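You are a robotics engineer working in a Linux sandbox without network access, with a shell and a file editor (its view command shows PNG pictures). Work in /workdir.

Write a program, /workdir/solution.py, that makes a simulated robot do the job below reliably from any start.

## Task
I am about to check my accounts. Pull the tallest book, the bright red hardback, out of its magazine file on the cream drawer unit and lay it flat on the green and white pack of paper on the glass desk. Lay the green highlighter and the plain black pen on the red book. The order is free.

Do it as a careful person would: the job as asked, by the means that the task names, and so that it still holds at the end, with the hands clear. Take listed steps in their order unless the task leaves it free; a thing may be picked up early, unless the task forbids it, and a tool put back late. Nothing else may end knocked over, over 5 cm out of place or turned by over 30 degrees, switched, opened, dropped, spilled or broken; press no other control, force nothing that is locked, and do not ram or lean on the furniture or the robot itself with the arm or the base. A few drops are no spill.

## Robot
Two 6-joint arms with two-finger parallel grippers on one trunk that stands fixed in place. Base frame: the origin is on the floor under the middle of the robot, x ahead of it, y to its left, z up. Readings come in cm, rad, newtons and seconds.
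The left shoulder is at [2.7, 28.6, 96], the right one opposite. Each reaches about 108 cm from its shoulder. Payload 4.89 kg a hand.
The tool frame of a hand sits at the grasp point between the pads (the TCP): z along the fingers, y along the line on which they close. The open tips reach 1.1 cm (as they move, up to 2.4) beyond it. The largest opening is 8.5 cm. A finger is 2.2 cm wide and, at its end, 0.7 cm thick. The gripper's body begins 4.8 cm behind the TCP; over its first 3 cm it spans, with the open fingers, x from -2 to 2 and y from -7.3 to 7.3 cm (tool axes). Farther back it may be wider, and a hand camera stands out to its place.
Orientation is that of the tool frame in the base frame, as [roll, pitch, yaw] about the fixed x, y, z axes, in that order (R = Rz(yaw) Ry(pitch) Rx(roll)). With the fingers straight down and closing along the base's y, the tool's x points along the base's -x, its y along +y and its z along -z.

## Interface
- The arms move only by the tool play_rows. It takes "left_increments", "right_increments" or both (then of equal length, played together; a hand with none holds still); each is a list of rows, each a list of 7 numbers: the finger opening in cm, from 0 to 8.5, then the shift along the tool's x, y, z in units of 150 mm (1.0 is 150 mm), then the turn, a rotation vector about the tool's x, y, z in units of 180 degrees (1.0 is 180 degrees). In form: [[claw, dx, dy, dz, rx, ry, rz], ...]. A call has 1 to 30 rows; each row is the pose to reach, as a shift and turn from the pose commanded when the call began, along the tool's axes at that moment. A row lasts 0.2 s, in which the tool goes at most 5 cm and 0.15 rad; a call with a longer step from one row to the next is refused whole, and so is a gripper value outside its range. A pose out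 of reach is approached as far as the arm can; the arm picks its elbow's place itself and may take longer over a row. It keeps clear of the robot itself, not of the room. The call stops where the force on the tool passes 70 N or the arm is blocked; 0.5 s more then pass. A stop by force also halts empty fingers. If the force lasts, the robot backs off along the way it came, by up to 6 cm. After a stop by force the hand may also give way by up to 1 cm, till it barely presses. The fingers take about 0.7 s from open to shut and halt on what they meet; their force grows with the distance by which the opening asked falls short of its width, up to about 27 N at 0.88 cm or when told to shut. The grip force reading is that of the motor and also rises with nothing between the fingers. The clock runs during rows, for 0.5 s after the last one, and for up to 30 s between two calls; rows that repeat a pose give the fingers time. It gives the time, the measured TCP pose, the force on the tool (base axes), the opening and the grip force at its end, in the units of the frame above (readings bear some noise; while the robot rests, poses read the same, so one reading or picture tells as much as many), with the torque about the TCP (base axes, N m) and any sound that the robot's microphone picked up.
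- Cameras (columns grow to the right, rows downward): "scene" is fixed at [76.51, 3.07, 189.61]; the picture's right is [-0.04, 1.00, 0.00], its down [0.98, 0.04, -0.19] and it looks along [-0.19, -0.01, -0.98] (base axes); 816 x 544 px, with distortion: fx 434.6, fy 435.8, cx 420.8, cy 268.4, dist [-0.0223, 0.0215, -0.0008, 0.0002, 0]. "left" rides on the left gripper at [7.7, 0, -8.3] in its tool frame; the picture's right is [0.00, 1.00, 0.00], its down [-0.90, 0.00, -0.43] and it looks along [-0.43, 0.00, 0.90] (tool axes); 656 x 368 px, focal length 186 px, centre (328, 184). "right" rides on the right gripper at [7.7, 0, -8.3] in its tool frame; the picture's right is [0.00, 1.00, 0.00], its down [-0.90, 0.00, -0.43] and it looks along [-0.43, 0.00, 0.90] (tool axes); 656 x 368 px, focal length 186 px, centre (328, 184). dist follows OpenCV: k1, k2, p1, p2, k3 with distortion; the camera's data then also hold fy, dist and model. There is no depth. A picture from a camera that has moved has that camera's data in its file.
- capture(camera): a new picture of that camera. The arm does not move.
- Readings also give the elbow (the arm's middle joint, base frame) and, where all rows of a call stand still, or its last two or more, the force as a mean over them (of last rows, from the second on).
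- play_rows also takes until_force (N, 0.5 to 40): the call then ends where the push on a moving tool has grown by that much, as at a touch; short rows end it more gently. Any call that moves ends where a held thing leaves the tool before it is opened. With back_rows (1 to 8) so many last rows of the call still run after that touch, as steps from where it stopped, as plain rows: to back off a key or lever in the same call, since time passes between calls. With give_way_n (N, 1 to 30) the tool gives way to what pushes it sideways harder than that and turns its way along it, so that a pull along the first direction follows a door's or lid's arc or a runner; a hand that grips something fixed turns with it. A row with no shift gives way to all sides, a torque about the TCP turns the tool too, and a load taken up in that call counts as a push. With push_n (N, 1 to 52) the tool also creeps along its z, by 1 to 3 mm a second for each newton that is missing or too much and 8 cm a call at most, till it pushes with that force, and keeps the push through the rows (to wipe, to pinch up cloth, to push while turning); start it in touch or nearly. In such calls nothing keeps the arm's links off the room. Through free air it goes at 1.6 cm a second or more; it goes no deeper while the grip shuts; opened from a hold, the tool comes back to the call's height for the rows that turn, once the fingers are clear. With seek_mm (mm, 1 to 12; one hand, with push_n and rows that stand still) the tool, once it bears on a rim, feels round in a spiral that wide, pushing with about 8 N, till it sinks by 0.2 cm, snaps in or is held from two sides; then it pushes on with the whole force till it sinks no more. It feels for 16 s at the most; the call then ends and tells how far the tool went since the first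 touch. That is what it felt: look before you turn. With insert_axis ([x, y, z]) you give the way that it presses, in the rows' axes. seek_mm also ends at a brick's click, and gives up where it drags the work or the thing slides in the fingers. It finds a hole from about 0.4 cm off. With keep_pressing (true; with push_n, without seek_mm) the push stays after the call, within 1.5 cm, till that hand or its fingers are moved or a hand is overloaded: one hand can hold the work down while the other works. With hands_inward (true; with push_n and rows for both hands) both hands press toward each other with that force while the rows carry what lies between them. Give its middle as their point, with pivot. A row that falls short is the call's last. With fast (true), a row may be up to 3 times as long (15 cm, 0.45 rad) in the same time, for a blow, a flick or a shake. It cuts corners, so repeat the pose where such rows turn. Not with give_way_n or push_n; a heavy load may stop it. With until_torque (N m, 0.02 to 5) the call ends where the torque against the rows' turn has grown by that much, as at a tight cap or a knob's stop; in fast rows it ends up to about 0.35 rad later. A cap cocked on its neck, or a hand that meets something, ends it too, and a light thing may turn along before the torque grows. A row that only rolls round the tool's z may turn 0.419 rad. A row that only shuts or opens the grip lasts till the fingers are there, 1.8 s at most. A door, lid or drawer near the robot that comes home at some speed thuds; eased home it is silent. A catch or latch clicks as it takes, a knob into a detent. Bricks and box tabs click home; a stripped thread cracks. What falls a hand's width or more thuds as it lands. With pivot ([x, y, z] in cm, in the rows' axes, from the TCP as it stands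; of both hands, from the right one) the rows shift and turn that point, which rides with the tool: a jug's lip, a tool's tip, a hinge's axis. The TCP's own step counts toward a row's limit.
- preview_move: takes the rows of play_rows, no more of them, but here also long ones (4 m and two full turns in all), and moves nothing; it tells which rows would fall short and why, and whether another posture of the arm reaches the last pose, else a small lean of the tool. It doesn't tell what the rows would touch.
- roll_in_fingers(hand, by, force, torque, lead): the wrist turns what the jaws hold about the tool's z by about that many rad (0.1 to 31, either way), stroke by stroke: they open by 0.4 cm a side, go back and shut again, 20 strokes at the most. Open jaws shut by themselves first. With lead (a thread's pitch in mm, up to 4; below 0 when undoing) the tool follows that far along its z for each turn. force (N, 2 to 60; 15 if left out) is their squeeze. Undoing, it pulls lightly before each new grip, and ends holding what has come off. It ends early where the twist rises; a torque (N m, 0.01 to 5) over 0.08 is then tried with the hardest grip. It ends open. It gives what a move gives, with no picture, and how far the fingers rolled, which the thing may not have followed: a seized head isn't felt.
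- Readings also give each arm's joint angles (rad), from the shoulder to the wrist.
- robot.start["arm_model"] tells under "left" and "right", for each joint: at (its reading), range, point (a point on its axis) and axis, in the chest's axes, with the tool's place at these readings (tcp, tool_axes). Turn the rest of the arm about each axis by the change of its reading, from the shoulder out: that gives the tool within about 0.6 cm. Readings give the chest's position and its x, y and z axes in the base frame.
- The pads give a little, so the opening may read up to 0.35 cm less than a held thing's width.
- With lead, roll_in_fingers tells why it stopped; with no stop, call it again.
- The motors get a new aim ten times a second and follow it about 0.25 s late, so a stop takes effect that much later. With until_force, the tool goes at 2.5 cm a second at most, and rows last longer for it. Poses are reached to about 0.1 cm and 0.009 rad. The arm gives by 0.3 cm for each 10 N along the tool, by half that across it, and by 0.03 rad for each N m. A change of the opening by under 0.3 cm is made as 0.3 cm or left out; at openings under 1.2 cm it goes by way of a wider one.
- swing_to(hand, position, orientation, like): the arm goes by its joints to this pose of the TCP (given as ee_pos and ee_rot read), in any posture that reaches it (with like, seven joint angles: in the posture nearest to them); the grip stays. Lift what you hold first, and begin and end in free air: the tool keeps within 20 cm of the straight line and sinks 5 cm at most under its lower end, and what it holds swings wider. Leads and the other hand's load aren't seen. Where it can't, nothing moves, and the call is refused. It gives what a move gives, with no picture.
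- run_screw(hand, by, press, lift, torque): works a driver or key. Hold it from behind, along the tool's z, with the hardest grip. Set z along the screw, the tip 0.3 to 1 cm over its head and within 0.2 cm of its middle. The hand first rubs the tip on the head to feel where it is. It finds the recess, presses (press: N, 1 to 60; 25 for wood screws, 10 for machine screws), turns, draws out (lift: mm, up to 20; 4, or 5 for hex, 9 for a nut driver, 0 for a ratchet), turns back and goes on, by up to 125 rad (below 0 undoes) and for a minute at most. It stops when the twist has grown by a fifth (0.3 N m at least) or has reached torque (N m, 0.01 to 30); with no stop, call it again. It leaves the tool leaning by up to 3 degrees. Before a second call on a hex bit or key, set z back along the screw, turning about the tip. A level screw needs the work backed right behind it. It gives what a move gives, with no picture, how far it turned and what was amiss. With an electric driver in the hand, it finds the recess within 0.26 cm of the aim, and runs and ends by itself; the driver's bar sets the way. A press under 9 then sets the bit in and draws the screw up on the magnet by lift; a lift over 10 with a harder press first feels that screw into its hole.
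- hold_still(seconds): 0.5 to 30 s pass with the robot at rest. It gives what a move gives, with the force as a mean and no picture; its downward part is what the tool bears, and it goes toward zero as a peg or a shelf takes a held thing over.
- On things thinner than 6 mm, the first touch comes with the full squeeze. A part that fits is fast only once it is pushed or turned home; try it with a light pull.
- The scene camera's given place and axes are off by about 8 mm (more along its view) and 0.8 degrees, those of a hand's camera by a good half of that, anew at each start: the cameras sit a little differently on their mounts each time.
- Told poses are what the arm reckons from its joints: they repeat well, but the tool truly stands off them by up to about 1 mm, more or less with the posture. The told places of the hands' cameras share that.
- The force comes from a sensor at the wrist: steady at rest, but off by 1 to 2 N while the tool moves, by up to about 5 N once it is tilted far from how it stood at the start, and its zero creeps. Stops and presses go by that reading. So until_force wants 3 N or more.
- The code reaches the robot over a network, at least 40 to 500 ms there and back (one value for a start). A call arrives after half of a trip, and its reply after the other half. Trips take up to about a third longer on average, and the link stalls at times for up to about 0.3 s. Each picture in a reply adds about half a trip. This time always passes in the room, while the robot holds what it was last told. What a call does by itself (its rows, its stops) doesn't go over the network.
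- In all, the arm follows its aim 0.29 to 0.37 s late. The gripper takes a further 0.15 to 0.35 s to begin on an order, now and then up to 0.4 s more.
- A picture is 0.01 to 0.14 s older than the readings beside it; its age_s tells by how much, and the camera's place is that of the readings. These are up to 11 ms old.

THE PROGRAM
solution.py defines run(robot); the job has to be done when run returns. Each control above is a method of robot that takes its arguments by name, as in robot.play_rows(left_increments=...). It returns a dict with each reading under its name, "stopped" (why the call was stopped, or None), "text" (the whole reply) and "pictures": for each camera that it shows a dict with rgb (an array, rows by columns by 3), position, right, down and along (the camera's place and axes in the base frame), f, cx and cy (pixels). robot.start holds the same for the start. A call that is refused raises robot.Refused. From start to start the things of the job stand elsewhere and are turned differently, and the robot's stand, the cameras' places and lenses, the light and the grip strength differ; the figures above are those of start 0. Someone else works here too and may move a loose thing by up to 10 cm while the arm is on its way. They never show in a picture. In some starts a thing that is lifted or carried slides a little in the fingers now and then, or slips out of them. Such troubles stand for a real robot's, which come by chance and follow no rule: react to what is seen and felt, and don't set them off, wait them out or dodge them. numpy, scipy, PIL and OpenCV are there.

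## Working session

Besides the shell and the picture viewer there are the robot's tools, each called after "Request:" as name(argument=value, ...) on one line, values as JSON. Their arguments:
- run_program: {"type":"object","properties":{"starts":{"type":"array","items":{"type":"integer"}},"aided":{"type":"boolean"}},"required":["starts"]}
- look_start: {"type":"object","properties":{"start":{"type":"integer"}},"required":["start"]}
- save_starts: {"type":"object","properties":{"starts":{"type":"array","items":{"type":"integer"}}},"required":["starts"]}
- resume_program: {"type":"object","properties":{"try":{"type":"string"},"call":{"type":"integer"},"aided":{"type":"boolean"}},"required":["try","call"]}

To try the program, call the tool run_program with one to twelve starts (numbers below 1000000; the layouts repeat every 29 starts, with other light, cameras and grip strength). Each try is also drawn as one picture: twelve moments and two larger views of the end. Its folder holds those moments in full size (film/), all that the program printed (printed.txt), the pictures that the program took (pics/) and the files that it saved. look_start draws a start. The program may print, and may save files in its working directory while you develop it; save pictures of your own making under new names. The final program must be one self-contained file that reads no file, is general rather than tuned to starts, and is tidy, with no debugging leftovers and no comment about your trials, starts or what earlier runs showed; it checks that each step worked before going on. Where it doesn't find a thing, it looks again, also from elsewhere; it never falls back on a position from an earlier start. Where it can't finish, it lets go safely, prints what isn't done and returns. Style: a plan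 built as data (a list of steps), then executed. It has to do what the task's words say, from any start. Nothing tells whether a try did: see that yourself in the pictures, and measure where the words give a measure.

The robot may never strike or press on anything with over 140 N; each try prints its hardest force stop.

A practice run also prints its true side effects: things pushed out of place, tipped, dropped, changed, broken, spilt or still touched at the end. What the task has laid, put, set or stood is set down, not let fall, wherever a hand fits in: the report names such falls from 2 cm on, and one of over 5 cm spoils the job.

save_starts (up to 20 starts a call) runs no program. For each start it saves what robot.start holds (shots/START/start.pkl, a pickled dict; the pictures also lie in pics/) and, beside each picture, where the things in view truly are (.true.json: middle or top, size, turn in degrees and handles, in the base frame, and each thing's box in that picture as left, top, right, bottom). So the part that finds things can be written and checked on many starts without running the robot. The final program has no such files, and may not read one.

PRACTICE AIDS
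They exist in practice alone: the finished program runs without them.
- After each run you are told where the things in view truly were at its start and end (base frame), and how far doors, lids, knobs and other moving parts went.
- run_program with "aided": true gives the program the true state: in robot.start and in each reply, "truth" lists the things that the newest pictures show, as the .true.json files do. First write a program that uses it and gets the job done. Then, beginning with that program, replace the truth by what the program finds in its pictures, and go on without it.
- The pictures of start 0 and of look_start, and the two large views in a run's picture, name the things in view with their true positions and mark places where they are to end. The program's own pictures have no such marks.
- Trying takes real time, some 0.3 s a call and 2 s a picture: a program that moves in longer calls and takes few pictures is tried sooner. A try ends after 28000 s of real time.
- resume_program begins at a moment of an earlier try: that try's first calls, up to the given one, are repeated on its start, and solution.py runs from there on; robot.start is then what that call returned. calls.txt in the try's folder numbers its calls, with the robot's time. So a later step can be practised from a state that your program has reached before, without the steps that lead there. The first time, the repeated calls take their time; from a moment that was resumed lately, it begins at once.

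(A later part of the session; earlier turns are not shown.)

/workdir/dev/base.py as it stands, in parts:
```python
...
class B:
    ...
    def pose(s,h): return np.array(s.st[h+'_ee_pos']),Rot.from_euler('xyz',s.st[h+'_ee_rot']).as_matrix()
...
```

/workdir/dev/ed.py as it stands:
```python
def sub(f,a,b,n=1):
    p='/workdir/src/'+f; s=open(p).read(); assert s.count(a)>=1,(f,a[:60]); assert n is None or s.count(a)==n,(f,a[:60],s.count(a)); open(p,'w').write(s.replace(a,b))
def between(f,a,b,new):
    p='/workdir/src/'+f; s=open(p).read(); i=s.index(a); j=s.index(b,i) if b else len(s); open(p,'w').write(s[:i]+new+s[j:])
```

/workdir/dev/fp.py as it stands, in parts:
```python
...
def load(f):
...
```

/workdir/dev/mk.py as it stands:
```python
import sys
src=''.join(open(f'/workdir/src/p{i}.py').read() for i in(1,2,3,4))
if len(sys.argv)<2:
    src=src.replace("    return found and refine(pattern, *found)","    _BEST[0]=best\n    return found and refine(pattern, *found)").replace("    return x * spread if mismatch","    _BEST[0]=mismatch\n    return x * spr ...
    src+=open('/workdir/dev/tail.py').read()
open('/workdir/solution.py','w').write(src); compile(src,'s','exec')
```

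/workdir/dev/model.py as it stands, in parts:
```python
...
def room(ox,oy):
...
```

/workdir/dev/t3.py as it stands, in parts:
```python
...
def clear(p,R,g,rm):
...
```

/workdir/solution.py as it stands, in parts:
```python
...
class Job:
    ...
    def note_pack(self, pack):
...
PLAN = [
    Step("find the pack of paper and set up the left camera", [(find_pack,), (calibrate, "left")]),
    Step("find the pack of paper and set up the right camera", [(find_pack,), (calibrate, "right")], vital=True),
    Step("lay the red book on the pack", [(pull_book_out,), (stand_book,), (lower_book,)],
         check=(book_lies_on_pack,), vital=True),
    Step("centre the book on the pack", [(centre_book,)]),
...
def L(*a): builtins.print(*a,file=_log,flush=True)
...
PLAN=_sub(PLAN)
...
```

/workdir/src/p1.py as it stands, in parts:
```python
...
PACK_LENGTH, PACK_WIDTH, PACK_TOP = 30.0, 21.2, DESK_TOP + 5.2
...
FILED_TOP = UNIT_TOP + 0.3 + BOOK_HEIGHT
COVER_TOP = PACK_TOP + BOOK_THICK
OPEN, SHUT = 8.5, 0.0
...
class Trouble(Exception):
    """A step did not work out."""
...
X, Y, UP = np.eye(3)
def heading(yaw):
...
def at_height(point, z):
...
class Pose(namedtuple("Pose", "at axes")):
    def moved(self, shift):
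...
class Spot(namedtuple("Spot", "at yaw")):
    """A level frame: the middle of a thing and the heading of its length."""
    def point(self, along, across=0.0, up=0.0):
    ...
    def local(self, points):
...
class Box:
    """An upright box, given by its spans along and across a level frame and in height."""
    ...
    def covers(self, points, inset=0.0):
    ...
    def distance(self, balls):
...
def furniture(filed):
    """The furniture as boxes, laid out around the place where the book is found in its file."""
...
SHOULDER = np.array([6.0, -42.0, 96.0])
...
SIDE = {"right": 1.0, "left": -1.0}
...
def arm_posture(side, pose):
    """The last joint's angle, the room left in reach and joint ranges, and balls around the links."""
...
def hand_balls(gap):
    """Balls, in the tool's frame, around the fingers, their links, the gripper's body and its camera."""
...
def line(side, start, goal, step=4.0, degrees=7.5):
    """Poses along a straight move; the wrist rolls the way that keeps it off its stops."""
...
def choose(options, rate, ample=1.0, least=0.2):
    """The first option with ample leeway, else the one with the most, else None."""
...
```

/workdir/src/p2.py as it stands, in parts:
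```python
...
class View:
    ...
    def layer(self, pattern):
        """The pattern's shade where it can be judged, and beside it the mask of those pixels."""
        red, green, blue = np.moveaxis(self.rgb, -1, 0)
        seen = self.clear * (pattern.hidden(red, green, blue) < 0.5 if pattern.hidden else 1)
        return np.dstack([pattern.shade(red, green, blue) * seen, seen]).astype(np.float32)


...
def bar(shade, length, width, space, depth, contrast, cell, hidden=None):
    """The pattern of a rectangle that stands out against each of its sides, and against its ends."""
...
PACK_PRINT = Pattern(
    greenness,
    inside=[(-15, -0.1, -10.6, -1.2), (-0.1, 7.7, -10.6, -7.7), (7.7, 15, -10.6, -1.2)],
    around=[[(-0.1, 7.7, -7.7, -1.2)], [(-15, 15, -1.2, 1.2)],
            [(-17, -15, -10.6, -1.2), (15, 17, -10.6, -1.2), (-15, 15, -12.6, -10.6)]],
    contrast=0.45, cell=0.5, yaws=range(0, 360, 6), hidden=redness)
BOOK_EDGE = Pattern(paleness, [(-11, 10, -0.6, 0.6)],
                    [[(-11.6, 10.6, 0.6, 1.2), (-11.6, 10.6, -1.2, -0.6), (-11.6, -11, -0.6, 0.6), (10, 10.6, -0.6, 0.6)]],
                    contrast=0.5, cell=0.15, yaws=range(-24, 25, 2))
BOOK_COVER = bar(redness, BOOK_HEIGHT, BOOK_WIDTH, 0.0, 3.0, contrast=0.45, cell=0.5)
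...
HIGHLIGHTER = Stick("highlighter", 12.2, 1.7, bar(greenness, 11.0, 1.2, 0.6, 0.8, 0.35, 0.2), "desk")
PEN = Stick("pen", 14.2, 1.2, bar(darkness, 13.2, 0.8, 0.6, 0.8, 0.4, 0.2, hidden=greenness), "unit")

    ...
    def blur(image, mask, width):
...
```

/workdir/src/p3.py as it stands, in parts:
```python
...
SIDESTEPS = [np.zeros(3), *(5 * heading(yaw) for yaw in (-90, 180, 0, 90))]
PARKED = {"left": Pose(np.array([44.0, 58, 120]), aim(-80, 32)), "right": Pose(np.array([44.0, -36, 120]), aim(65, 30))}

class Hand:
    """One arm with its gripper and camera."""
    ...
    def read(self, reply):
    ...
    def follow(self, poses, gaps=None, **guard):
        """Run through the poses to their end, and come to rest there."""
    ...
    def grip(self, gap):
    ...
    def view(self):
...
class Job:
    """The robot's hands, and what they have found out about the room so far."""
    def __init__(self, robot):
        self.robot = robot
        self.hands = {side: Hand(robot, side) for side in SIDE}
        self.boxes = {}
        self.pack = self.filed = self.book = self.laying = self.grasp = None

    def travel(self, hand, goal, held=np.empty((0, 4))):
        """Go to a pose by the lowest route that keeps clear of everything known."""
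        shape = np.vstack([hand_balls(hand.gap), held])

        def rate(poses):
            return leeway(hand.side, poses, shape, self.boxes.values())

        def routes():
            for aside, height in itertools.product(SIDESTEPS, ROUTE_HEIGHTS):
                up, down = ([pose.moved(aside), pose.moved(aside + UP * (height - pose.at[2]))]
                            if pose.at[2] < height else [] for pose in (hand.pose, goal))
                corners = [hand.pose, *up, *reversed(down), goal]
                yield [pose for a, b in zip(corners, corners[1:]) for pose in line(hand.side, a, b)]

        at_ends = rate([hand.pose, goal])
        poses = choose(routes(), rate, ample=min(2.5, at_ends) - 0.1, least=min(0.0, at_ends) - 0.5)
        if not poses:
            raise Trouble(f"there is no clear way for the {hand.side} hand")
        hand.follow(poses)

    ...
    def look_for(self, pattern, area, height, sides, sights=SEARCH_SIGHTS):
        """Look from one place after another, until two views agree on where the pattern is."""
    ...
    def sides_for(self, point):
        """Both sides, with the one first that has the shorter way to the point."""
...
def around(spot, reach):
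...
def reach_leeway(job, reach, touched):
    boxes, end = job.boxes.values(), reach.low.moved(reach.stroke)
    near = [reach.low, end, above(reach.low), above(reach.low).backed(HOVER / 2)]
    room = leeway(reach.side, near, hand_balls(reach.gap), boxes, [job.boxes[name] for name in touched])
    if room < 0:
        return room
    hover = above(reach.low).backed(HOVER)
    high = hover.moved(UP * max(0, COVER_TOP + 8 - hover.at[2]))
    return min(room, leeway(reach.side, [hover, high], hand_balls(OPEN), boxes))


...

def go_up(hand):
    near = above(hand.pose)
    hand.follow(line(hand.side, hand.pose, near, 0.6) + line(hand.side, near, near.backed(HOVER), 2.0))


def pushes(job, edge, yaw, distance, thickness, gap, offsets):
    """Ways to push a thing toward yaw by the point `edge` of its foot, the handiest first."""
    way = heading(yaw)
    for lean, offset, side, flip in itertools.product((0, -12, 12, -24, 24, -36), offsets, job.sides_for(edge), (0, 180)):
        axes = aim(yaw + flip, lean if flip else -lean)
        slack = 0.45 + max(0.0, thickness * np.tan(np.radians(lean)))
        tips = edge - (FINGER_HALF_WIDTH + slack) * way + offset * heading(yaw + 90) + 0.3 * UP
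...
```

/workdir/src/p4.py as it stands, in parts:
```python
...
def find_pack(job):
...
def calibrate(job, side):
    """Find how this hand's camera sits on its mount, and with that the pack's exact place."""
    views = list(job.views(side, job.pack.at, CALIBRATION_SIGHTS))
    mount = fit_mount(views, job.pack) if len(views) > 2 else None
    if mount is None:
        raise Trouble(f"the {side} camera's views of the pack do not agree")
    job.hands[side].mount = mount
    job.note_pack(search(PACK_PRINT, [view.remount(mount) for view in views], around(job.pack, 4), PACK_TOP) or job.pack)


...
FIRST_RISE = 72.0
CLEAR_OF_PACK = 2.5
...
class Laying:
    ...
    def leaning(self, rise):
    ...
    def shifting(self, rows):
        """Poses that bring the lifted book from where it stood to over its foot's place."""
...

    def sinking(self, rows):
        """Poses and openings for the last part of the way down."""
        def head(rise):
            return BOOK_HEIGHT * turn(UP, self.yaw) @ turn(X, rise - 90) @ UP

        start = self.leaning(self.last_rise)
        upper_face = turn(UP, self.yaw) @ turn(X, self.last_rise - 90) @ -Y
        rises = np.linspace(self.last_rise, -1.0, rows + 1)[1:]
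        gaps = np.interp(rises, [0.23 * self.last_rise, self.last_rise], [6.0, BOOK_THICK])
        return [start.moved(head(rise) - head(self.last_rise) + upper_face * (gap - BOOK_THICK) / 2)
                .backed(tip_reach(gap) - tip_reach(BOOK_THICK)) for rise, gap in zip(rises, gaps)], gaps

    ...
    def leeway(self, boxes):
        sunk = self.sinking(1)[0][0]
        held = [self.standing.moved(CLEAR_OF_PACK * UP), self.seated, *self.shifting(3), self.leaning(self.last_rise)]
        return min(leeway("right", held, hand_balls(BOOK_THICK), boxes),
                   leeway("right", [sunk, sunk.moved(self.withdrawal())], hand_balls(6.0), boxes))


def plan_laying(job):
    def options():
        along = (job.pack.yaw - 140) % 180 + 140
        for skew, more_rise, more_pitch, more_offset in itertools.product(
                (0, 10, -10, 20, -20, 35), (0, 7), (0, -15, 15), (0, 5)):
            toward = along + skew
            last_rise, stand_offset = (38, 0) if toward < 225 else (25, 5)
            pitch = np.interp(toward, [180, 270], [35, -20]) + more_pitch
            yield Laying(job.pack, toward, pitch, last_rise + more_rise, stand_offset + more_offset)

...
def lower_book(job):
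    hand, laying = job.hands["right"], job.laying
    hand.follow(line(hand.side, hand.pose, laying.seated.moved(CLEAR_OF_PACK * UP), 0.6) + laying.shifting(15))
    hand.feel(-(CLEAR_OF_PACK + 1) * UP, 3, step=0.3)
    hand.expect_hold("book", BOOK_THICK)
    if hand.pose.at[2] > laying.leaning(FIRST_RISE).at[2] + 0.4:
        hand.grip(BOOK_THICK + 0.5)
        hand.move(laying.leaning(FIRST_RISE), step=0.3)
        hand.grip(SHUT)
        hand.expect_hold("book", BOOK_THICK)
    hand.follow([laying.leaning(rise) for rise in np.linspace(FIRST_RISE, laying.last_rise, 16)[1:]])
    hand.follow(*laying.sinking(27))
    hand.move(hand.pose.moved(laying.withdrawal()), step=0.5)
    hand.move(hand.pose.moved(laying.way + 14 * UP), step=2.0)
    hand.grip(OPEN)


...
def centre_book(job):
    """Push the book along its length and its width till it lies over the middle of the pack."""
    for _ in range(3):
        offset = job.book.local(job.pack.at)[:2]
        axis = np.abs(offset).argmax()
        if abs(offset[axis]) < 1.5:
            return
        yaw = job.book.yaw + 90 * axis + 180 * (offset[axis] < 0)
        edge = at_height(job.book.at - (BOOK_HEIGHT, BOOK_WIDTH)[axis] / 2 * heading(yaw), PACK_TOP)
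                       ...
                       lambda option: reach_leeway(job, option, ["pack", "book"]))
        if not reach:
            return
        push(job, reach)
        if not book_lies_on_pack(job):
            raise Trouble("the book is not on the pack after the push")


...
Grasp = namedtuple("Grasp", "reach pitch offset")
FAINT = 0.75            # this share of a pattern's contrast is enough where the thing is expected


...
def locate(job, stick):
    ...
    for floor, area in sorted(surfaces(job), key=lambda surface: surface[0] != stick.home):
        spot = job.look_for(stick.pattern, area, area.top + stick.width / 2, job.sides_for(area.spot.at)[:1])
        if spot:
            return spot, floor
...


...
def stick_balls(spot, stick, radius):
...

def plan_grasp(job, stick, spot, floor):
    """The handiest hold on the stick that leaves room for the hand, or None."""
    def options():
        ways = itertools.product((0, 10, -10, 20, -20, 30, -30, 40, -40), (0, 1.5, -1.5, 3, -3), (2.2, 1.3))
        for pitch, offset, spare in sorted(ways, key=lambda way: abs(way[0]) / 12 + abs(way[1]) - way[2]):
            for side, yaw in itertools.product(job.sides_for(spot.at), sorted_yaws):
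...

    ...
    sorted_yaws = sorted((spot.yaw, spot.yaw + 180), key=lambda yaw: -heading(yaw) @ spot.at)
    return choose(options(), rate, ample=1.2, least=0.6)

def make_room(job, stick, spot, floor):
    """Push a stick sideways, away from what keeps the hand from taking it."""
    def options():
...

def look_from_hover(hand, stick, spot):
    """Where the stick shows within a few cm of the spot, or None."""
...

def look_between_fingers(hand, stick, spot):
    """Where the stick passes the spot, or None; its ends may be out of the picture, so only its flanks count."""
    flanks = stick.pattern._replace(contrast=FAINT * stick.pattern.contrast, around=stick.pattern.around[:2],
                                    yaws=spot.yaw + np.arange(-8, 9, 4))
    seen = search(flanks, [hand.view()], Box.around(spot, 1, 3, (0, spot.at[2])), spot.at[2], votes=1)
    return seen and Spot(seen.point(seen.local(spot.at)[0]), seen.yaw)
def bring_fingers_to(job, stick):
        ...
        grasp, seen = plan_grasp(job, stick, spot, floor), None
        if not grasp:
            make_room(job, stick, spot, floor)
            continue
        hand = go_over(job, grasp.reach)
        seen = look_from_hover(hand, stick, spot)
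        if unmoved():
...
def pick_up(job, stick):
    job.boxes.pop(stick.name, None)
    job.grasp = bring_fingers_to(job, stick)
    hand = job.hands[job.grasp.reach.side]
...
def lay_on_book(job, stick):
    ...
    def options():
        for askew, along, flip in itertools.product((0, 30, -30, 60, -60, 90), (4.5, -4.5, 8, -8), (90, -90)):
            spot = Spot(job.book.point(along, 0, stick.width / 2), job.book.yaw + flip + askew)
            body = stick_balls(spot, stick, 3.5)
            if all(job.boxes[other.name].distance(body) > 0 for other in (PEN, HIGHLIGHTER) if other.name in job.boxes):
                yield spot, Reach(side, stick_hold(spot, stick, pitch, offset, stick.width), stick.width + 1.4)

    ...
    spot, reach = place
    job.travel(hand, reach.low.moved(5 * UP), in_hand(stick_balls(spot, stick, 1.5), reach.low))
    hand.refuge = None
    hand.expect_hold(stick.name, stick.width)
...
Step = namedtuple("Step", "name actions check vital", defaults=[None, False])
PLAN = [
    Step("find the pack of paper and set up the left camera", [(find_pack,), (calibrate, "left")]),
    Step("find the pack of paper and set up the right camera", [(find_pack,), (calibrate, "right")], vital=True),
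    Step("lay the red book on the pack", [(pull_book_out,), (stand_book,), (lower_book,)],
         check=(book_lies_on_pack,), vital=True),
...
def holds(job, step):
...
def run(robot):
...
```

View /workdir/v/a.jpg

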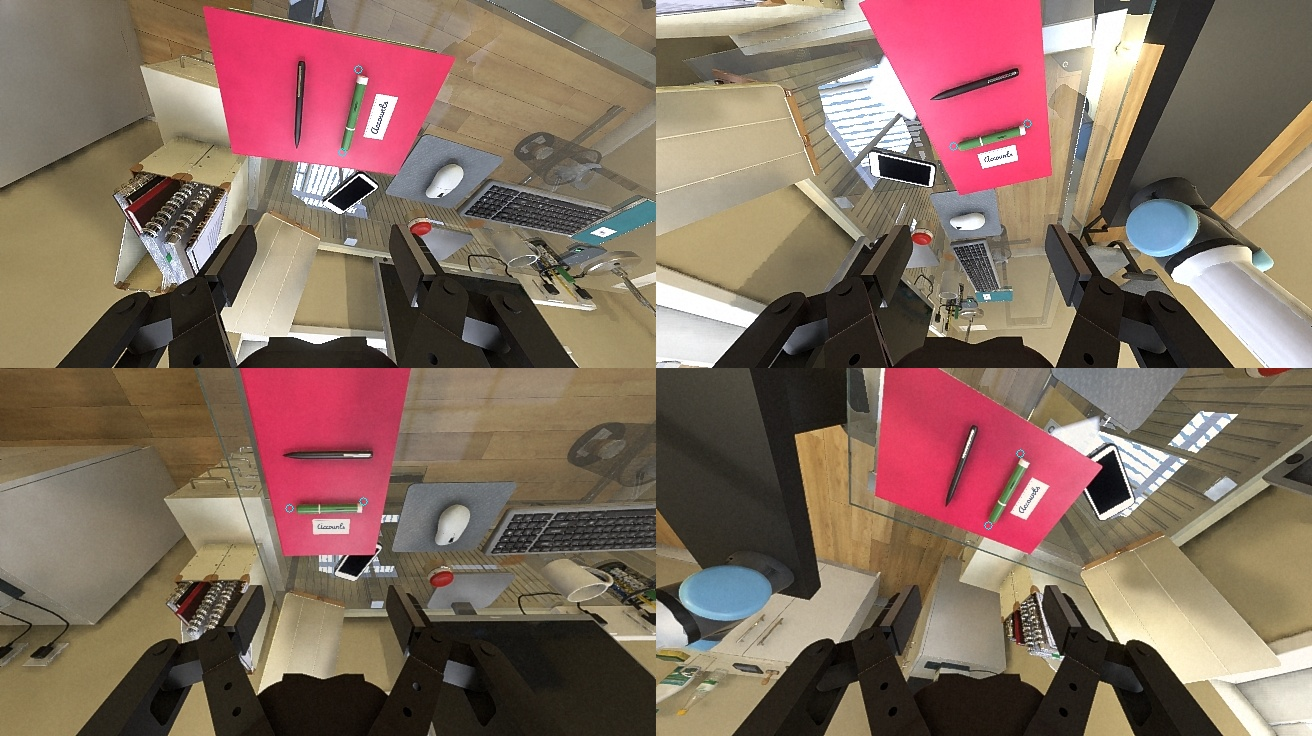

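```bash
cd /workdir/dev; cat > e.py <<'E'
from ed import *
sub('p2.py','''        seen = self.clear * (pattern.hidden(red, green, blue) < 0.5 if pattern.hidden else 1)
''','''        seen = self.clear * (cv2.blur(pattern.hidden(red, green, blue), (5, 5)) < 0.2 if pattern.hidden else 1)
''')
sub('p4.py','''        spot = job.look_for(stick.pattern, area, area.top + stick.width / 2, job.sides_for(area.spot.at)[:1])
''','''        pattern = expected(stick.pattern) if floor == stick.home == "unit" else stick.pattern
        spot = job.look_for(pattern, area, area.top + stick.width / 2, job.sides_for(area.spot.at)[:1])
''')
E
python3 - <<'E'
exec(open('e.py').read().split("sub('p4.py'")[0])
E
python3 fp.py 014
```

```text
start102 2 70 0.49 false 0.12 | start102 2 70 0.83 false 0.13 | start102 2 87 0.73 false 0.11 | start102 2 87 0.72 false 0.11 | start117 2 70 0.74 false 0.20 | start117 2 87 0.69 false 0.09 | start117 2 87 0.69 false 0.09 | start118 2 70 0.66 false 0.21 | start118 2 87 0.85 false 0.15 | start118 2 87 0.88 false 0.14 | start119 2 70 0.74 false 0.15 | start119 2 87 0.62 false 0.09 | start119 2 87 0.60 false 0.09 | start123 2 70 0.96 false 0.17 | start123 2 87 0.69 false 0.12 | start123 2 87 0.71 false 0.12 | start128 2 70 0.72 false 0.20 | start128 2 87 0.72 false 0.10 | start128 2 87 0.74 false 0.09 | start129 2 70 0.71 false 0.14 | start129 2 87 0.80 false 0.11 | start129 2 87 0.81 false 0.11 | start134 2 70 0.50 false 0.14 | start134 2 70 0.50 false 0.14 | start134 2 87 0.88 false 0.15 | start134 2 87 0.86 false 0.14 | start139 2 70 0.89 false 0.18 | start139 2 87 0.67 false 0.09 | start139 2 87 0.68 false 0.10 | start93 2 70 0.40 false 0.13 | start93 3 70 0.48 false 0.14 | start93 2 87 0.59 false 0.14 | start93 2 87 0.58 false 0.20 | 
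```

```bash
cd /workdir/dev; cat > e.py <<'E'
from ed import *
sub('p2.py','bar(darkness, 13.2, 0.8, 0.6, 0.8, 0.4, 0.2, hidden=greenness)','bar(darkness, 13.2, 0.8, 0.6, 0.8, 0.32, 0.2, hidden=greenness)')
sub('p4.py','''FAINT = 0.75            # this share of a pattern's contrast is enough where the thing is expected
''','''STRAY = 1.35            # away from where it belongs, a stick has to show this much more clearly
''')
sub('p4.py','''        spot = job.look_for(stick.pattern, area, area.top + stick.width / 2, job.sides_for(area.spot.at)[:1])
''','''        pattern = stick.pattern._replace(contrast=stick.pattern.contrast * (1 if floor == stick.home else STRAY))
        spot = job.look_for(pattern, area, area.top + stick.width / 2, job.sides_for(area.spot.at)[:1])
''')
between('p4.py','def look_from_hover','def look_between','')
sub('p4.py','''    flanks = stick.pattern._replace(contrast=FAINT * stick.pattern.contrast, around=stick.pattern.around[:2],
                                    yaws=spot.yaw + np.arange(-8, 9, 4))
''','''    flanks = stick.pattern._replace(around=stick.pattern.around[:2], yaws=spot.yaw + np.arange(-8, 9, 4))
''')
sub('p4.py','seen = look_from_hover(hand, stick, spot)','seen = search(stick.pattern, [hand.view()], around(spot, 3), spot.at[2], votes=1)')
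sub('p4.py','''    job.travel(hand, reach.low.moved(5 * UP), in_hand(stick_balls(spot, stick, 1.5), reach.low))
''','''    held, goal = in_hand(stick_balls(spot, stick, 1.5), reach.low), reach.low.moved(5 * UP)
    over_desk = Pose(at_height(job.filed.point(-23, 14), goal.at[2] + 3), goal.axes)
    if not job.boxes["desk"].covers(hand.pose.at) and job.room(hand, [over_desk], held) > 2.5:
        job.travel(hand, over_desk, held)
    job.travel(hand, goal, held)
''')
sub('p4.py','''    go_up(hand)
    hand.grip(OPEN)


def stick_lies_on_book(job, stick):
    """Whether the stick shows at the height that it has on the book, with both its ends over the cover."""
    cover = job.boxes["book"]
''','''    go_up(hand)
    hand.grip(OPEN)
    job.laid.add(stick.name)


def stick_lies_on_book(job, stick):
    """Whether the stick was set down by hand, and shows on the book with both its ends over the cover."""
    if stick.name not in job.laid:
        return False
    cover = job.boxes["book"]
''')
sub('p4.py','''    job.boxes.pop(stick.name, None)
    job.grasp''','''    job.laid.discard(stick.name)
    job.grasp''')
between('p3.py','    def travel(self','        def routes','''    def room(self, hand, poses, held=NOTHING):
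        return leeway(hand.side, poses, np.vstack([hand_balls(hand.gap), held]), self.boxes.values())

    def travel(self, hand, goal, held=NOTHING):
        """Go to a pose by the lowest route that keeps clear of everything known."""
''')
sub('p3.py','''        at_ends = rate([hand.pose, goal])
        poses = choose(routes(), rate, ample=min(2.5, at_ends) - 0.1, least=min(0.0, at_ends) - 0.5)
''','''        at_ends = self.room(hand, [hand.pose, goal], held)
        poses = choose(routes(), lambda route: self.room(hand, route, held),
                       ample=min(2.5, at_ends) - 0.1, least=min(0.0, at_ends) - 0.5)
''')
sub('p3.py','PARKED = {','NOTHING = np.empty((0, 4))\nPARKED = {')
sub('p3.py','        self.boxes = {}\n','        self.boxes, self.laid = {}, set()\n')
sub('p4.py','''    if mount is None:
        raise''','''    if mount is None:
        find_pack(job)
        raise''')
between('p4.py','    Step("find the pack of paper and set up the left','    Step("lay the red book','''    Step("find the pack of paper", [(find_pack,)], vital=True),
    Step("set up the left camera", [(calibrate, "left")]),
    Step("set up the right camera", [(calibrate, "right")]),
''')
E
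python3 e.py; python3 mk.py
cat > fake.py <<'E'
"""planner-only simulation with random displacements"""
import sys,json,glob,pickle,collections,builtins
src=''.join(open(f'../src/p{i}.py').read() for i in(1,2,3,4)); exec(src)
np.set_printoptions(precision=1,suppress=True,linewidth=200)
from multiprocessing import Pool
W={}; MSG=[]
def print(*a): MSG.append(' '.join(map(str,a)))
class R:
    class Refused(Exception): pass
    def __init__(s,st): s.start=st
    def capture(s,camera): return {'pictures':{camera:None}}
def play(self,poses,gaps=None,**g):
    prev=self.pose
    for p in poses:
        assert np.linalg.norm(p.at-prev.at)<5 and Rotation.from_matrix(prev.axes.T@p.axes).magnitude()<0.15; prev=p
    rolls=[arm_posture(self.side,p)[0] for p in [self.pose,*poses]]
    W['jump']=max(W.get('jump',0),np.abs(np.diff(rolls)).max())
    W['min']=min(W.get('min',9),min(arm_posture(self.side,p)[1] for p in poses))
    self.pose=poses[-1]
    if gaps is not None: self.gap=np.ravel(gaps)[-1]
    self.width=max(self.gap,1.4)
    if self.gap==0: self.load+=5
    return None
def feel(self,shift,force,step=.2):
    if force==5 or (force==3 and step==.15): self.play([self.pose.moved(shift*.7)]); return True
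    self.play(line(self.side,self.pose,self.pose.moved(shift),1)); return False
Hand.play=play; Hand.feel=feel; Hand.view=lambda s:V(); Hand.set_down=lambda s:None
class V:
    def __init__(s,*a): pass
    def remount(s,m): return s
View=V; fit_mount=lambda v,p:np.zeros(6)
def search(pattern,views,area,height,votes=2):
    if len(views)<votes: return None
    k='pack' if pattern is PACK_PRINT else 'edge' if pattern is BOOK_EDGE else 'cover' if pattern is BOOK_COVER else 'pen' if pattern.shade is darkness else 'highlighter'
    s=W[k] if k!='cover' else Spot(at_height(W['pack'].at,COVER_TOP),W['job'].laying.yaw+90)
    return s if abs(s.at[2]-height)<.5 and area.covers(s.at) else None
_push=push
def push(job,r):
    _push(job,r); k=W['cur']; W[k]=Spot(W[k].at+r.stroke*.95,W[k].yaw); MSG.append('push')
_bf=bring_fingers_to
def bring_fingers_to(job,st): W['cur']=st.name; return _bf(job,st)
_sb=stick_balls
def in_hand(b,p,_f=in_hand):
    if b[0,3]==1.5: d=b[-1]-b[0]; W[W['cur']]=Spot(b[4,:3],np.degrees(np.arctan2(d[1],d[0])))
    return _f(b,p)
_J=Job.__init__
def ji(s,r): _J(s,r); W['job']=s
Job.__init__=ji
def one(a):
    s,what,seed=a; rng=np.random.default_rng(seed); W.clear(); MSG.clear(); T={}
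    for f in glob.glob(f'../shots/{s}/pics/*.true.json'):
        j=json.load(open(f)); j=j if isinstance(j,list) else j.get('things',j)
        for t in j: T[t['name'].split()[0]]=Spot(np.array(t['centre'],float),t['yaw'])
    W.update(edge=Spot(at_height(T['red'].at,FILED_TOP),0),pack=Spot(at_height(T['ream'].at,PACK_TOP),T['ream'].yaw),pen=Spot(at_height(T['plain'].at,69.6),T['plain'].yaw),highlighter=Spot(at_height(T['highlighter'].at,80.85),T['highlighter'].yaw))
    F=furniture(W['edge']); F['pack']=Box.around(W['pack'],30,21.2,(80,85.2))
    for _ in range(200 if what else 0):
        n=Spot(W[what].at+rng.uniform(4,10)*heading(rng.uniform(0,360)),W[what].yaw+rng.uniform(-30,30))
        if what=='pack':
            b=Box.around(n,30,21.2,(80,85.2))
            if F['desk'].covers(n.at,inset=8) and b.distance(_sb(W['highlighter'],HIGHLIGHTER,1.5))>0: break
        else:
            st=PEN if what=='pen' else HIGHLIGHTER
            if F[st.home].covers(n.at,inset=2.5) and all(b.distance(_sb(n,st,1.0))>0 for k,b in F.items() if k!=st.home): break
    if what: W[what]=n
    d=W[what] if what else None
    run(R(pickle.load(open(f'../shots/{s}/start.pkl','rb'))))
    return a,list(MSG),d and (W['edge'].local(d.at)[:2],round(d.yaw)),W['jump'],W['min']
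if __name__=='__main__':
    what=sys.argv[1] if sys.argv[1]!='none' else None; n=int(sys.argv[2])
    with Pool(int(sys.argv[3]) if len(sys.argv)>3 else 4) as p: rs=p.map(one,[(i%29,what,i) for i in range(n)],1)
    builtins.print(collections.Counter(r[1][-1] for r in rs),'pushes',sum('push' in r[1] for r in rs))
    for a,m,d,j,mn in rs:
        m=[x for x in m if x!='push']
        if len(m)>1 or j>0.6 or mn<0: builtins.print(a,d,len(m),m[0].split(': ')[-1][:70],'jump %.1f room %.1f'%(j,mn))
E
nproc; export OMP_NUM_THREADS=1 OPENBLAS_NUM_THREADS=1; time python3 fake.py none 29
```

```text
2
Counter({'Done.': 29}) pushes 6
(24, None, 24) None 1 Done. jump 0.3 room -0.3
real	0m14.506s
user	0m26.790s
sys	0m0.212s
```

```bash
cd /workdir/dev; export OMP_NUM_THREADS=1 OPENBLAS_NUM_THREADS=1; for w in pack pen highlighter; do echo $w; timeout 190 python3 fake.py $w 116 2; done
```

```text
pack
Counter({'Done.': 110, 'Not done: lay the black pen on the book': 4, 'Not done: lay the highlighter on the book': 2}) pushes 19
(2, 'pack', 2) (array([-38.4,  25.6]), -63) 1 Done. jump 6.2 room -3.4
(3, 'pack', 3) (array([-35.4,  30.2]), 110) 1 Done. jump 0.3 room -0.7
(18, 'pack', 18) (array([-40.9,  15.7]), -113) 6 there is no room for the hand at the pen jump 0.3 room 1.5
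(23, 'pack', 23) (array([-39. ,  14.5]), -71) 1 Done. jump 6.2 room -3.3
(24, 'pack', 24) (array([-42.3,  21.2]), -80) 1 Done. jump 0.3 room -0.4
(18, 'pack', 47) (array([-39.4,  13.6]), -102) 6 there is no room for the hand at the pen jump 0.3 room 0.9
(23, 'pack', 52) (array([-43.2,  14.8]), -91) 1 Done. jump 0.3 room -0.4
(21, 'pack', 79) (array([-30.4,  29.9]), 25) 6 there is no place on the book for the pen jump 0.3 room 2.2
(22, 'pack', 80) (array([-30.6,  26.8]), -28) 6 there is no room for the hand at the highlighter jump 0.3 room 2.9
(24, 'pack', 82) (array([-45.6,  23.2]), -58) 1 Done. jump 6.2 room -3.5
(26, 'pack', 84) (array([-37.7,  35. ]), 14) 6 there is no place on the book for the pen jump 0.3 room -0.3
(2, 'pack', 89) (array([-40.7,  19.3]), -58) 1 Done. jump 6.2 room -3.4
(24, 'pack', 111) (array([-34.9,  22.1]), -84) 6 there is no room for the hand at the highlighter jump 0.3 room 2.8
pen
Counter({'Done.': 106, 'Not done: lay the black pen on the book': 10}) pushes 20
(6, 'pen', 6) (array([-15.3,  -0.3]), -74) 6 there is no room for the hand at the pen jump 0.3 room 5.6
(24, 'pen', 24) (array([-20.1, -10.4]), -167) 1 Done. jump 0.3 room -0.3
(28, 'pen', 28) (array([-25.8,   3.1]), -14) 6 there is no room for the hand at the pen jump 0.3 room 5.8
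(2, 'pen', 31) (array([-17.,  -0.]), -55) 6 there is no room for the hand at the pen jump 0.3 room 5.2
(15, 'pen', 44) (array([-16.1,   2. ]), 76) 6 there is no room for the hand at the pen jump 0.3 room 0.1
(17, 'pen', 46) (array([-15.9,   2.7]), 29) 6 there is no room for the hand at the pen jump 0.3 room 5.8
(24, 'pen', 53) (array([-25.1,  -7.7]), -188) 1 Done. jump 0.3 room -0.3
(18, 'pen', 76) (array([-13.6,   1.1]), -107) 6 there is no room for the hand at the pen jump 0.3 room 2.6
(24, 'pen', 82) (array([-24.7, -11. ]), -149) 1 Done. jump 0.3 room -0.3
(28, 'pen', 86) (array([-25.8,  -0. ]), -15) 6 there is no room for the hand at the pen jump 0.3 room 5.8
(10, 'pen', 97) (array([-17.1,   2.8]), -152) 6 there is no room for the hand at the pen jump 0.3 room 2.8
(16, 'pen', 103) (array([-19.7,   3.4]), 46) 6 there is no room for the hand at the pen jump 0.3 room 5.7
(20, 'pen', 107) (array([-17.4,   3.1]), 81) 6 there is no room for the hand at the pen jump 0.2 room 1.8
(24, 'pen', 111) (array([-20.5, -11.7]), -176) 1 Done. jump 0.3 room -0.3
highlighter
Counter({'Done.': 113, 'Not done: lay the highlighter on the book': 3}) pushes 22
(24, 'highlighter', 24) (array([-13.1,  22. ]), 104) 1 Done. jump 0.3 room -0.3
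(28, 'highlighter', 28) (array([-3.2, 10.3]), 68) 6 there is no room for the hand at the highlighter jump 0.3 room 5.8
(23, 'highlighter', 52) (array([-23.1,  14.6]), -86) 6 there is no room for the hand at the highlighter jump 0.3 room 5.0
(24, 'highlighter', 53) (array([-21.8,  13.2]), 79) 1 Done. jump 0.3 room -0.3
(11, 'highlighter', 69) (array([-33.3,   9.3]), -1) 6 there is no room for the hand at the highlighter jump 0.3 room 2.6
(24, 'highlighter', 82) (array([-14.9,   9.3]), 72) 1 Done. jump 0.3 room -0.3
(24, 'highlighter', 111) (array([-18.6,  21.5]), 89) 1 Done. jump 0.3 room -0.3
```

```bash
cd /workdir/dev; cat > e.py <<'E'
from ed import *
sub('p4.py','''        held = [self.standing.moved(CLEAR_OF_PACK * UP), self.seated, *self.shifting(3), self.leaning(self.last_rise)]
''','''        held = [self.standing.moved(CLEAR_OF_PACK * UP), self.seated, *self.shifting(15), *self.lowering(8)]
''')
sub('p4.py','''    def sinking(self, rows):''','''    def lowering(self, rows):
        return [self.leaning(rise) for rise in np.linspace(FIRST_RISE, self.last_rise, rows + 1)[1:]]

    def sinking(self, rows):''')
sub('p4.py','hand.follow([laying.leaning(rise) for rise in np.linspace(FIRST_RISE, laying.last_rise, 16)[1:]])','hand.follow(laying.lowering(15))')
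sub('p4.py','''(0, 10, -10, 20, -20, 35), (0, 7)''','''(0, 10, -10, 20, -20, 35, -35), (0, 7)''')
between('p4.py','        for askew, along, flip in','            body = stick_balls(spot, stick, 3.5)','''        near = np.sign(job.book.local(SHOULDER * [1, SIDE[side], 1])[0])
        for askew, across, along, flip in itertools.product(
                (0, 30, -30, 60, -60, 90), (0, 2, -2), (4.5, -4.5, 8, -8, 11), (90, -90)):
            spot = Spot(job.book.point(near * along, across, stick.width / 2), job.book.yaw + flip + askew)
''')
sub('p4.py','''            if all(job.boxes[other.name].distance(body) > 0 for other in (PEN, HIGHLIGHTER) if other.name in job.boxes):
''','''            apart = all(job.boxes[name].distance(body) > 0 for name in job.laid if name in job.boxes)
            if apart and job.boxes["book"].covers(body[:, :3], inset=1.5).all():
''')
E
python3 e.py; export OMP_NUM_THREADS=1 OPENBLAS_NUM_THREADS=1; timeout 290 python3 fake.py pack 174 2; python3 -c "
import pickle;m=pickle.load(open('../shots/0/start.pkl','rb'))['arm_model']['right'];print([(j['at'],j['range']) for j in m['joints']] if 'joints' in m else m.keys())"
```

```text
Counter({'Done.': 167, 'Not done: lay the highlighter on the book': 4, 'Not done: lay the black pen on the book': 3}) pushes 29
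(18, 'pack', 18) (array([-40.9,  15.7]), -113) 6 there is no room for the hand at the pen jump 0.3 room 1.5
(24, 'pack', 24) (array([-42.3,  21.2]), -80) 1 Done. jump 0.3 room -0.4
(18, 'pack', 47) (array([-39.4,  13.6]), -102) 6 there is no room for the hand at the pen jump 0.3 room 0.9
(23, 'pack', 52) (array([-43.2,  14.8]), -91) 1 Done. jump 0.3 room -0.4
(22, 'pack', 80) (array([-30.6,  26.8]), -28) 6 there is no room for the hand at the highlighter jump 0.3 room 2.9
(24, 'pack', 111) (array([-34.9,  22.1]), -84) 6 there is no room for the hand at the highlighter jump 0.3 room 2.8
(15, 'pack', 131) (array([-45.8,  13.6]), 75) 6 there is no room for the hand at the pen jump 0.3 room -1.0
(25, 'pack', 141) (array([-30.6,  25.7]), -30) 6 there is no room for the hand at the highlighter jump 0.3 room 4.2
(11, 'pack', 156) (array([-34.2,  25.9]), -24) 6 there is no room for the hand at the highlighter jump 0.3 room 5.8
(12, 'pack', 157) (array([-33.4,  18. ]), -90) 1 Done. jump 0.2 room -0.2
dict_keys(['at', 'range', 'point', 'axis', 'slides', 'tcp', 'tool_axes'])
```

```bash
cd /workdir/dev; cat > e.py <<'E'
from ed import *
sub('p4.py','''def plan_grasp(job, stick, spot, floor):
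    """The handiest hold on the stick that leaves room for the hand, or None."""
    def options():
        ways = itertools.product((0, 10, -10, 20, -20, 30, -30, 40, -40), (0, 1.5, -1.5, 3, -3), (2.2, 1.3))
''','''def plan_grasp(job, stick, spot, floor, holds=EASY_HOLDS):
    """The handiest hold on the stick that leaves room for the hand, or None."""
    def options():
        ways = itertools.product(holds.pitches, holds.offsets, (2.2, 1.3))
''')
sub('p4.py','return choose(options(), rate, ample=1.2, least=0.6)','return choose(options(), rate, ample=1.2, least=holds.least_room)')
sub('p4.py','''STRAY = 1.35''','''Holds = namedtuple("Holds", "pitches offsets least_room")
EASY_HOLDS = Holds(range(-40, 41, 10), (0, 1.5, -1.5, 3, -3), 0.6)
TIGHT_HOLDS = Holds(range(-55, 56, 5), (0, 1.5, -1.5, 3, -3, 4.5, -4.5), -0.3)
STRAY = 1.35''')
sub('p4.py','''    """Push a stick sideways, away from what keeps the hand from taking it."""''','''    """Push a stick sideways, away from what keeps the hand from taking it; tells whether that could be done."""''')
sub('p4.py','''    if not reach:
        raise Trouble(f"there is no room for the hand at the {stick.name}")
    push(job, reach)
''','''    if reach:
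        push(job, reach)
    return bool(reach)
''')
sub('p4.py','''        if not grasp:
            make_room(job, stick, spot, floor)
            continue
''','''        if not grasp and make_room(job, stick, spot, floor):
            continue
        grasp = grasp or plan_grasp(job, stick, spot, floor, TIGHT_HOLDS)
        if not grasp:
            raise Trouble(f"there is no room for the hand at the {stick.name}")
''')
sub('p4.py','''        if room < 0:
            return room
        lifted''','''        if room < holds.least_room:
            return room
        lifted''')
sub('p3.py','''    if room < 0:
        return room
    hover''','''    if room < -0.5:
        return room
    hover''')
s=open('fake.py').read()
s=s.replace("    return a,list(MSG)","    if W.get('tight'): MSG.insert(0,W['tight'])\n    return a,list(MSG)").replace("_sb=stick_balls","""_sb=stick_balls
def plan_grasp(*a,_f=plan_grasp):
    g=_f(*a)
    if len(a)>4 and g: W['tight']='tight %s %s %.1f'%(g.pitch,g.offset,reach_leeway(a[0],g.reach,[a[3]]))
    return g""").replace("m[0].split(': ')[-1][:70]","m[0].split(': ')[-1][:70],m[1:2] if m[0][:5]=='tight' else ''").replace("mn<0:","mn<-0.5:")
open('fake.py','w').write(s)
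E
python3 e.py; export OMP_NUM_THREADS=1 OPENBLAS_NUM_THREADS=1; for w in pen highlighter; do timeout 280 python3 fake.py $w 116 2; done
```

```text
Counter({'Done.': 112, 'Not done: lay the black pen on the book': 4}) pushes 20
(6, 'pen', 6) (array([-15.3,  -0.3]), -74) 6 there is no room for the hand at the pen  jump 0.3 room 5.6
(28, 'pen', 28) (array([-25.8,   3.1]), -14) 6 there is no room for the hand at the pen  jump 0.3 room 5.8
(2, 'pen', 31) (array([-17.,  -0.]), -55) 6 there is no room for the hand at the pen  jump 0.3 room 5.2
(15, 'pen', 44) (array([-16.1,   2. ]), 76) 2 tight -55 4.5 0.3 ['Done.'] jump 0.3 room 0.1
(17, 'pen', 46) (array([-15.9,   2.7]), 29) 2 tight 45 -4.5 1.4 ['Done.'] jump 0.3 room 5.8
(18, 'pen', 76) (array([-13.6,   1.1]), -107) 6 there is no room for the hand at the pen  jump 0.3 room 2.6
(28, 'pen', 86) (array([-25.8,  -0. ]), -15) 2 tight -5 4.5 0.1 ['Done.'] jump 0.3 room 5.8
(10, 'pen', 97) (array([-17.1,   2.8]), -152) 2 tight 50 -4.5 1.4 ['Done.'] jump 0.3 room 2.8
(16, 'pen', 103) (array([-19.7,   3.4]), 46) 2 tight -55 0 1.7 ['Done.'] jump 0.3 room 4.2
(20, 'pen', 107) (array([-17.4,   3.1]), 81) 2 tight -55 4.5 0.6 ['Done.'] jump 0.2 room 1.8
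Counter({'Done.': 114, 'Not done: lay the highlighter on the book': 2}) pushes 22
(28, 'highlighter', 28) (array([-3.2, 10.3]), 68) 6 there is no room for the hand at the highlighter  jump 0.3 room 5.8
(23, 'highlighter', 52) (array([-23.1,  14.6]), -86) 6 there is no room for the hand at the highlighter  jump 0.3 room 5.0
(11, 'highlighter', 69) (array([-33.3,   9.3]), -1) 2 tight -5 4.5 0.4 ['Done.'] jump 0.3 room 4.8
```

```bash
cd /workdir/dev; python3 mk.py; cat >> ../solution.py <<'E'

def _stale(job):
    rng=np.random.default_rng(int(abs(job.pack.at[0])*1000))
    job.note_pack(Spot(job.pack.at+rng.uniform(5,9)*heading(rng.uniform(20,160)),job.pack.yaw+rng.uniform(-20,20))); L('STALE',job.pack)
PLAN.insert(3,Step('stale',[(_stale,)]))
E
```

```text
(no output)
```

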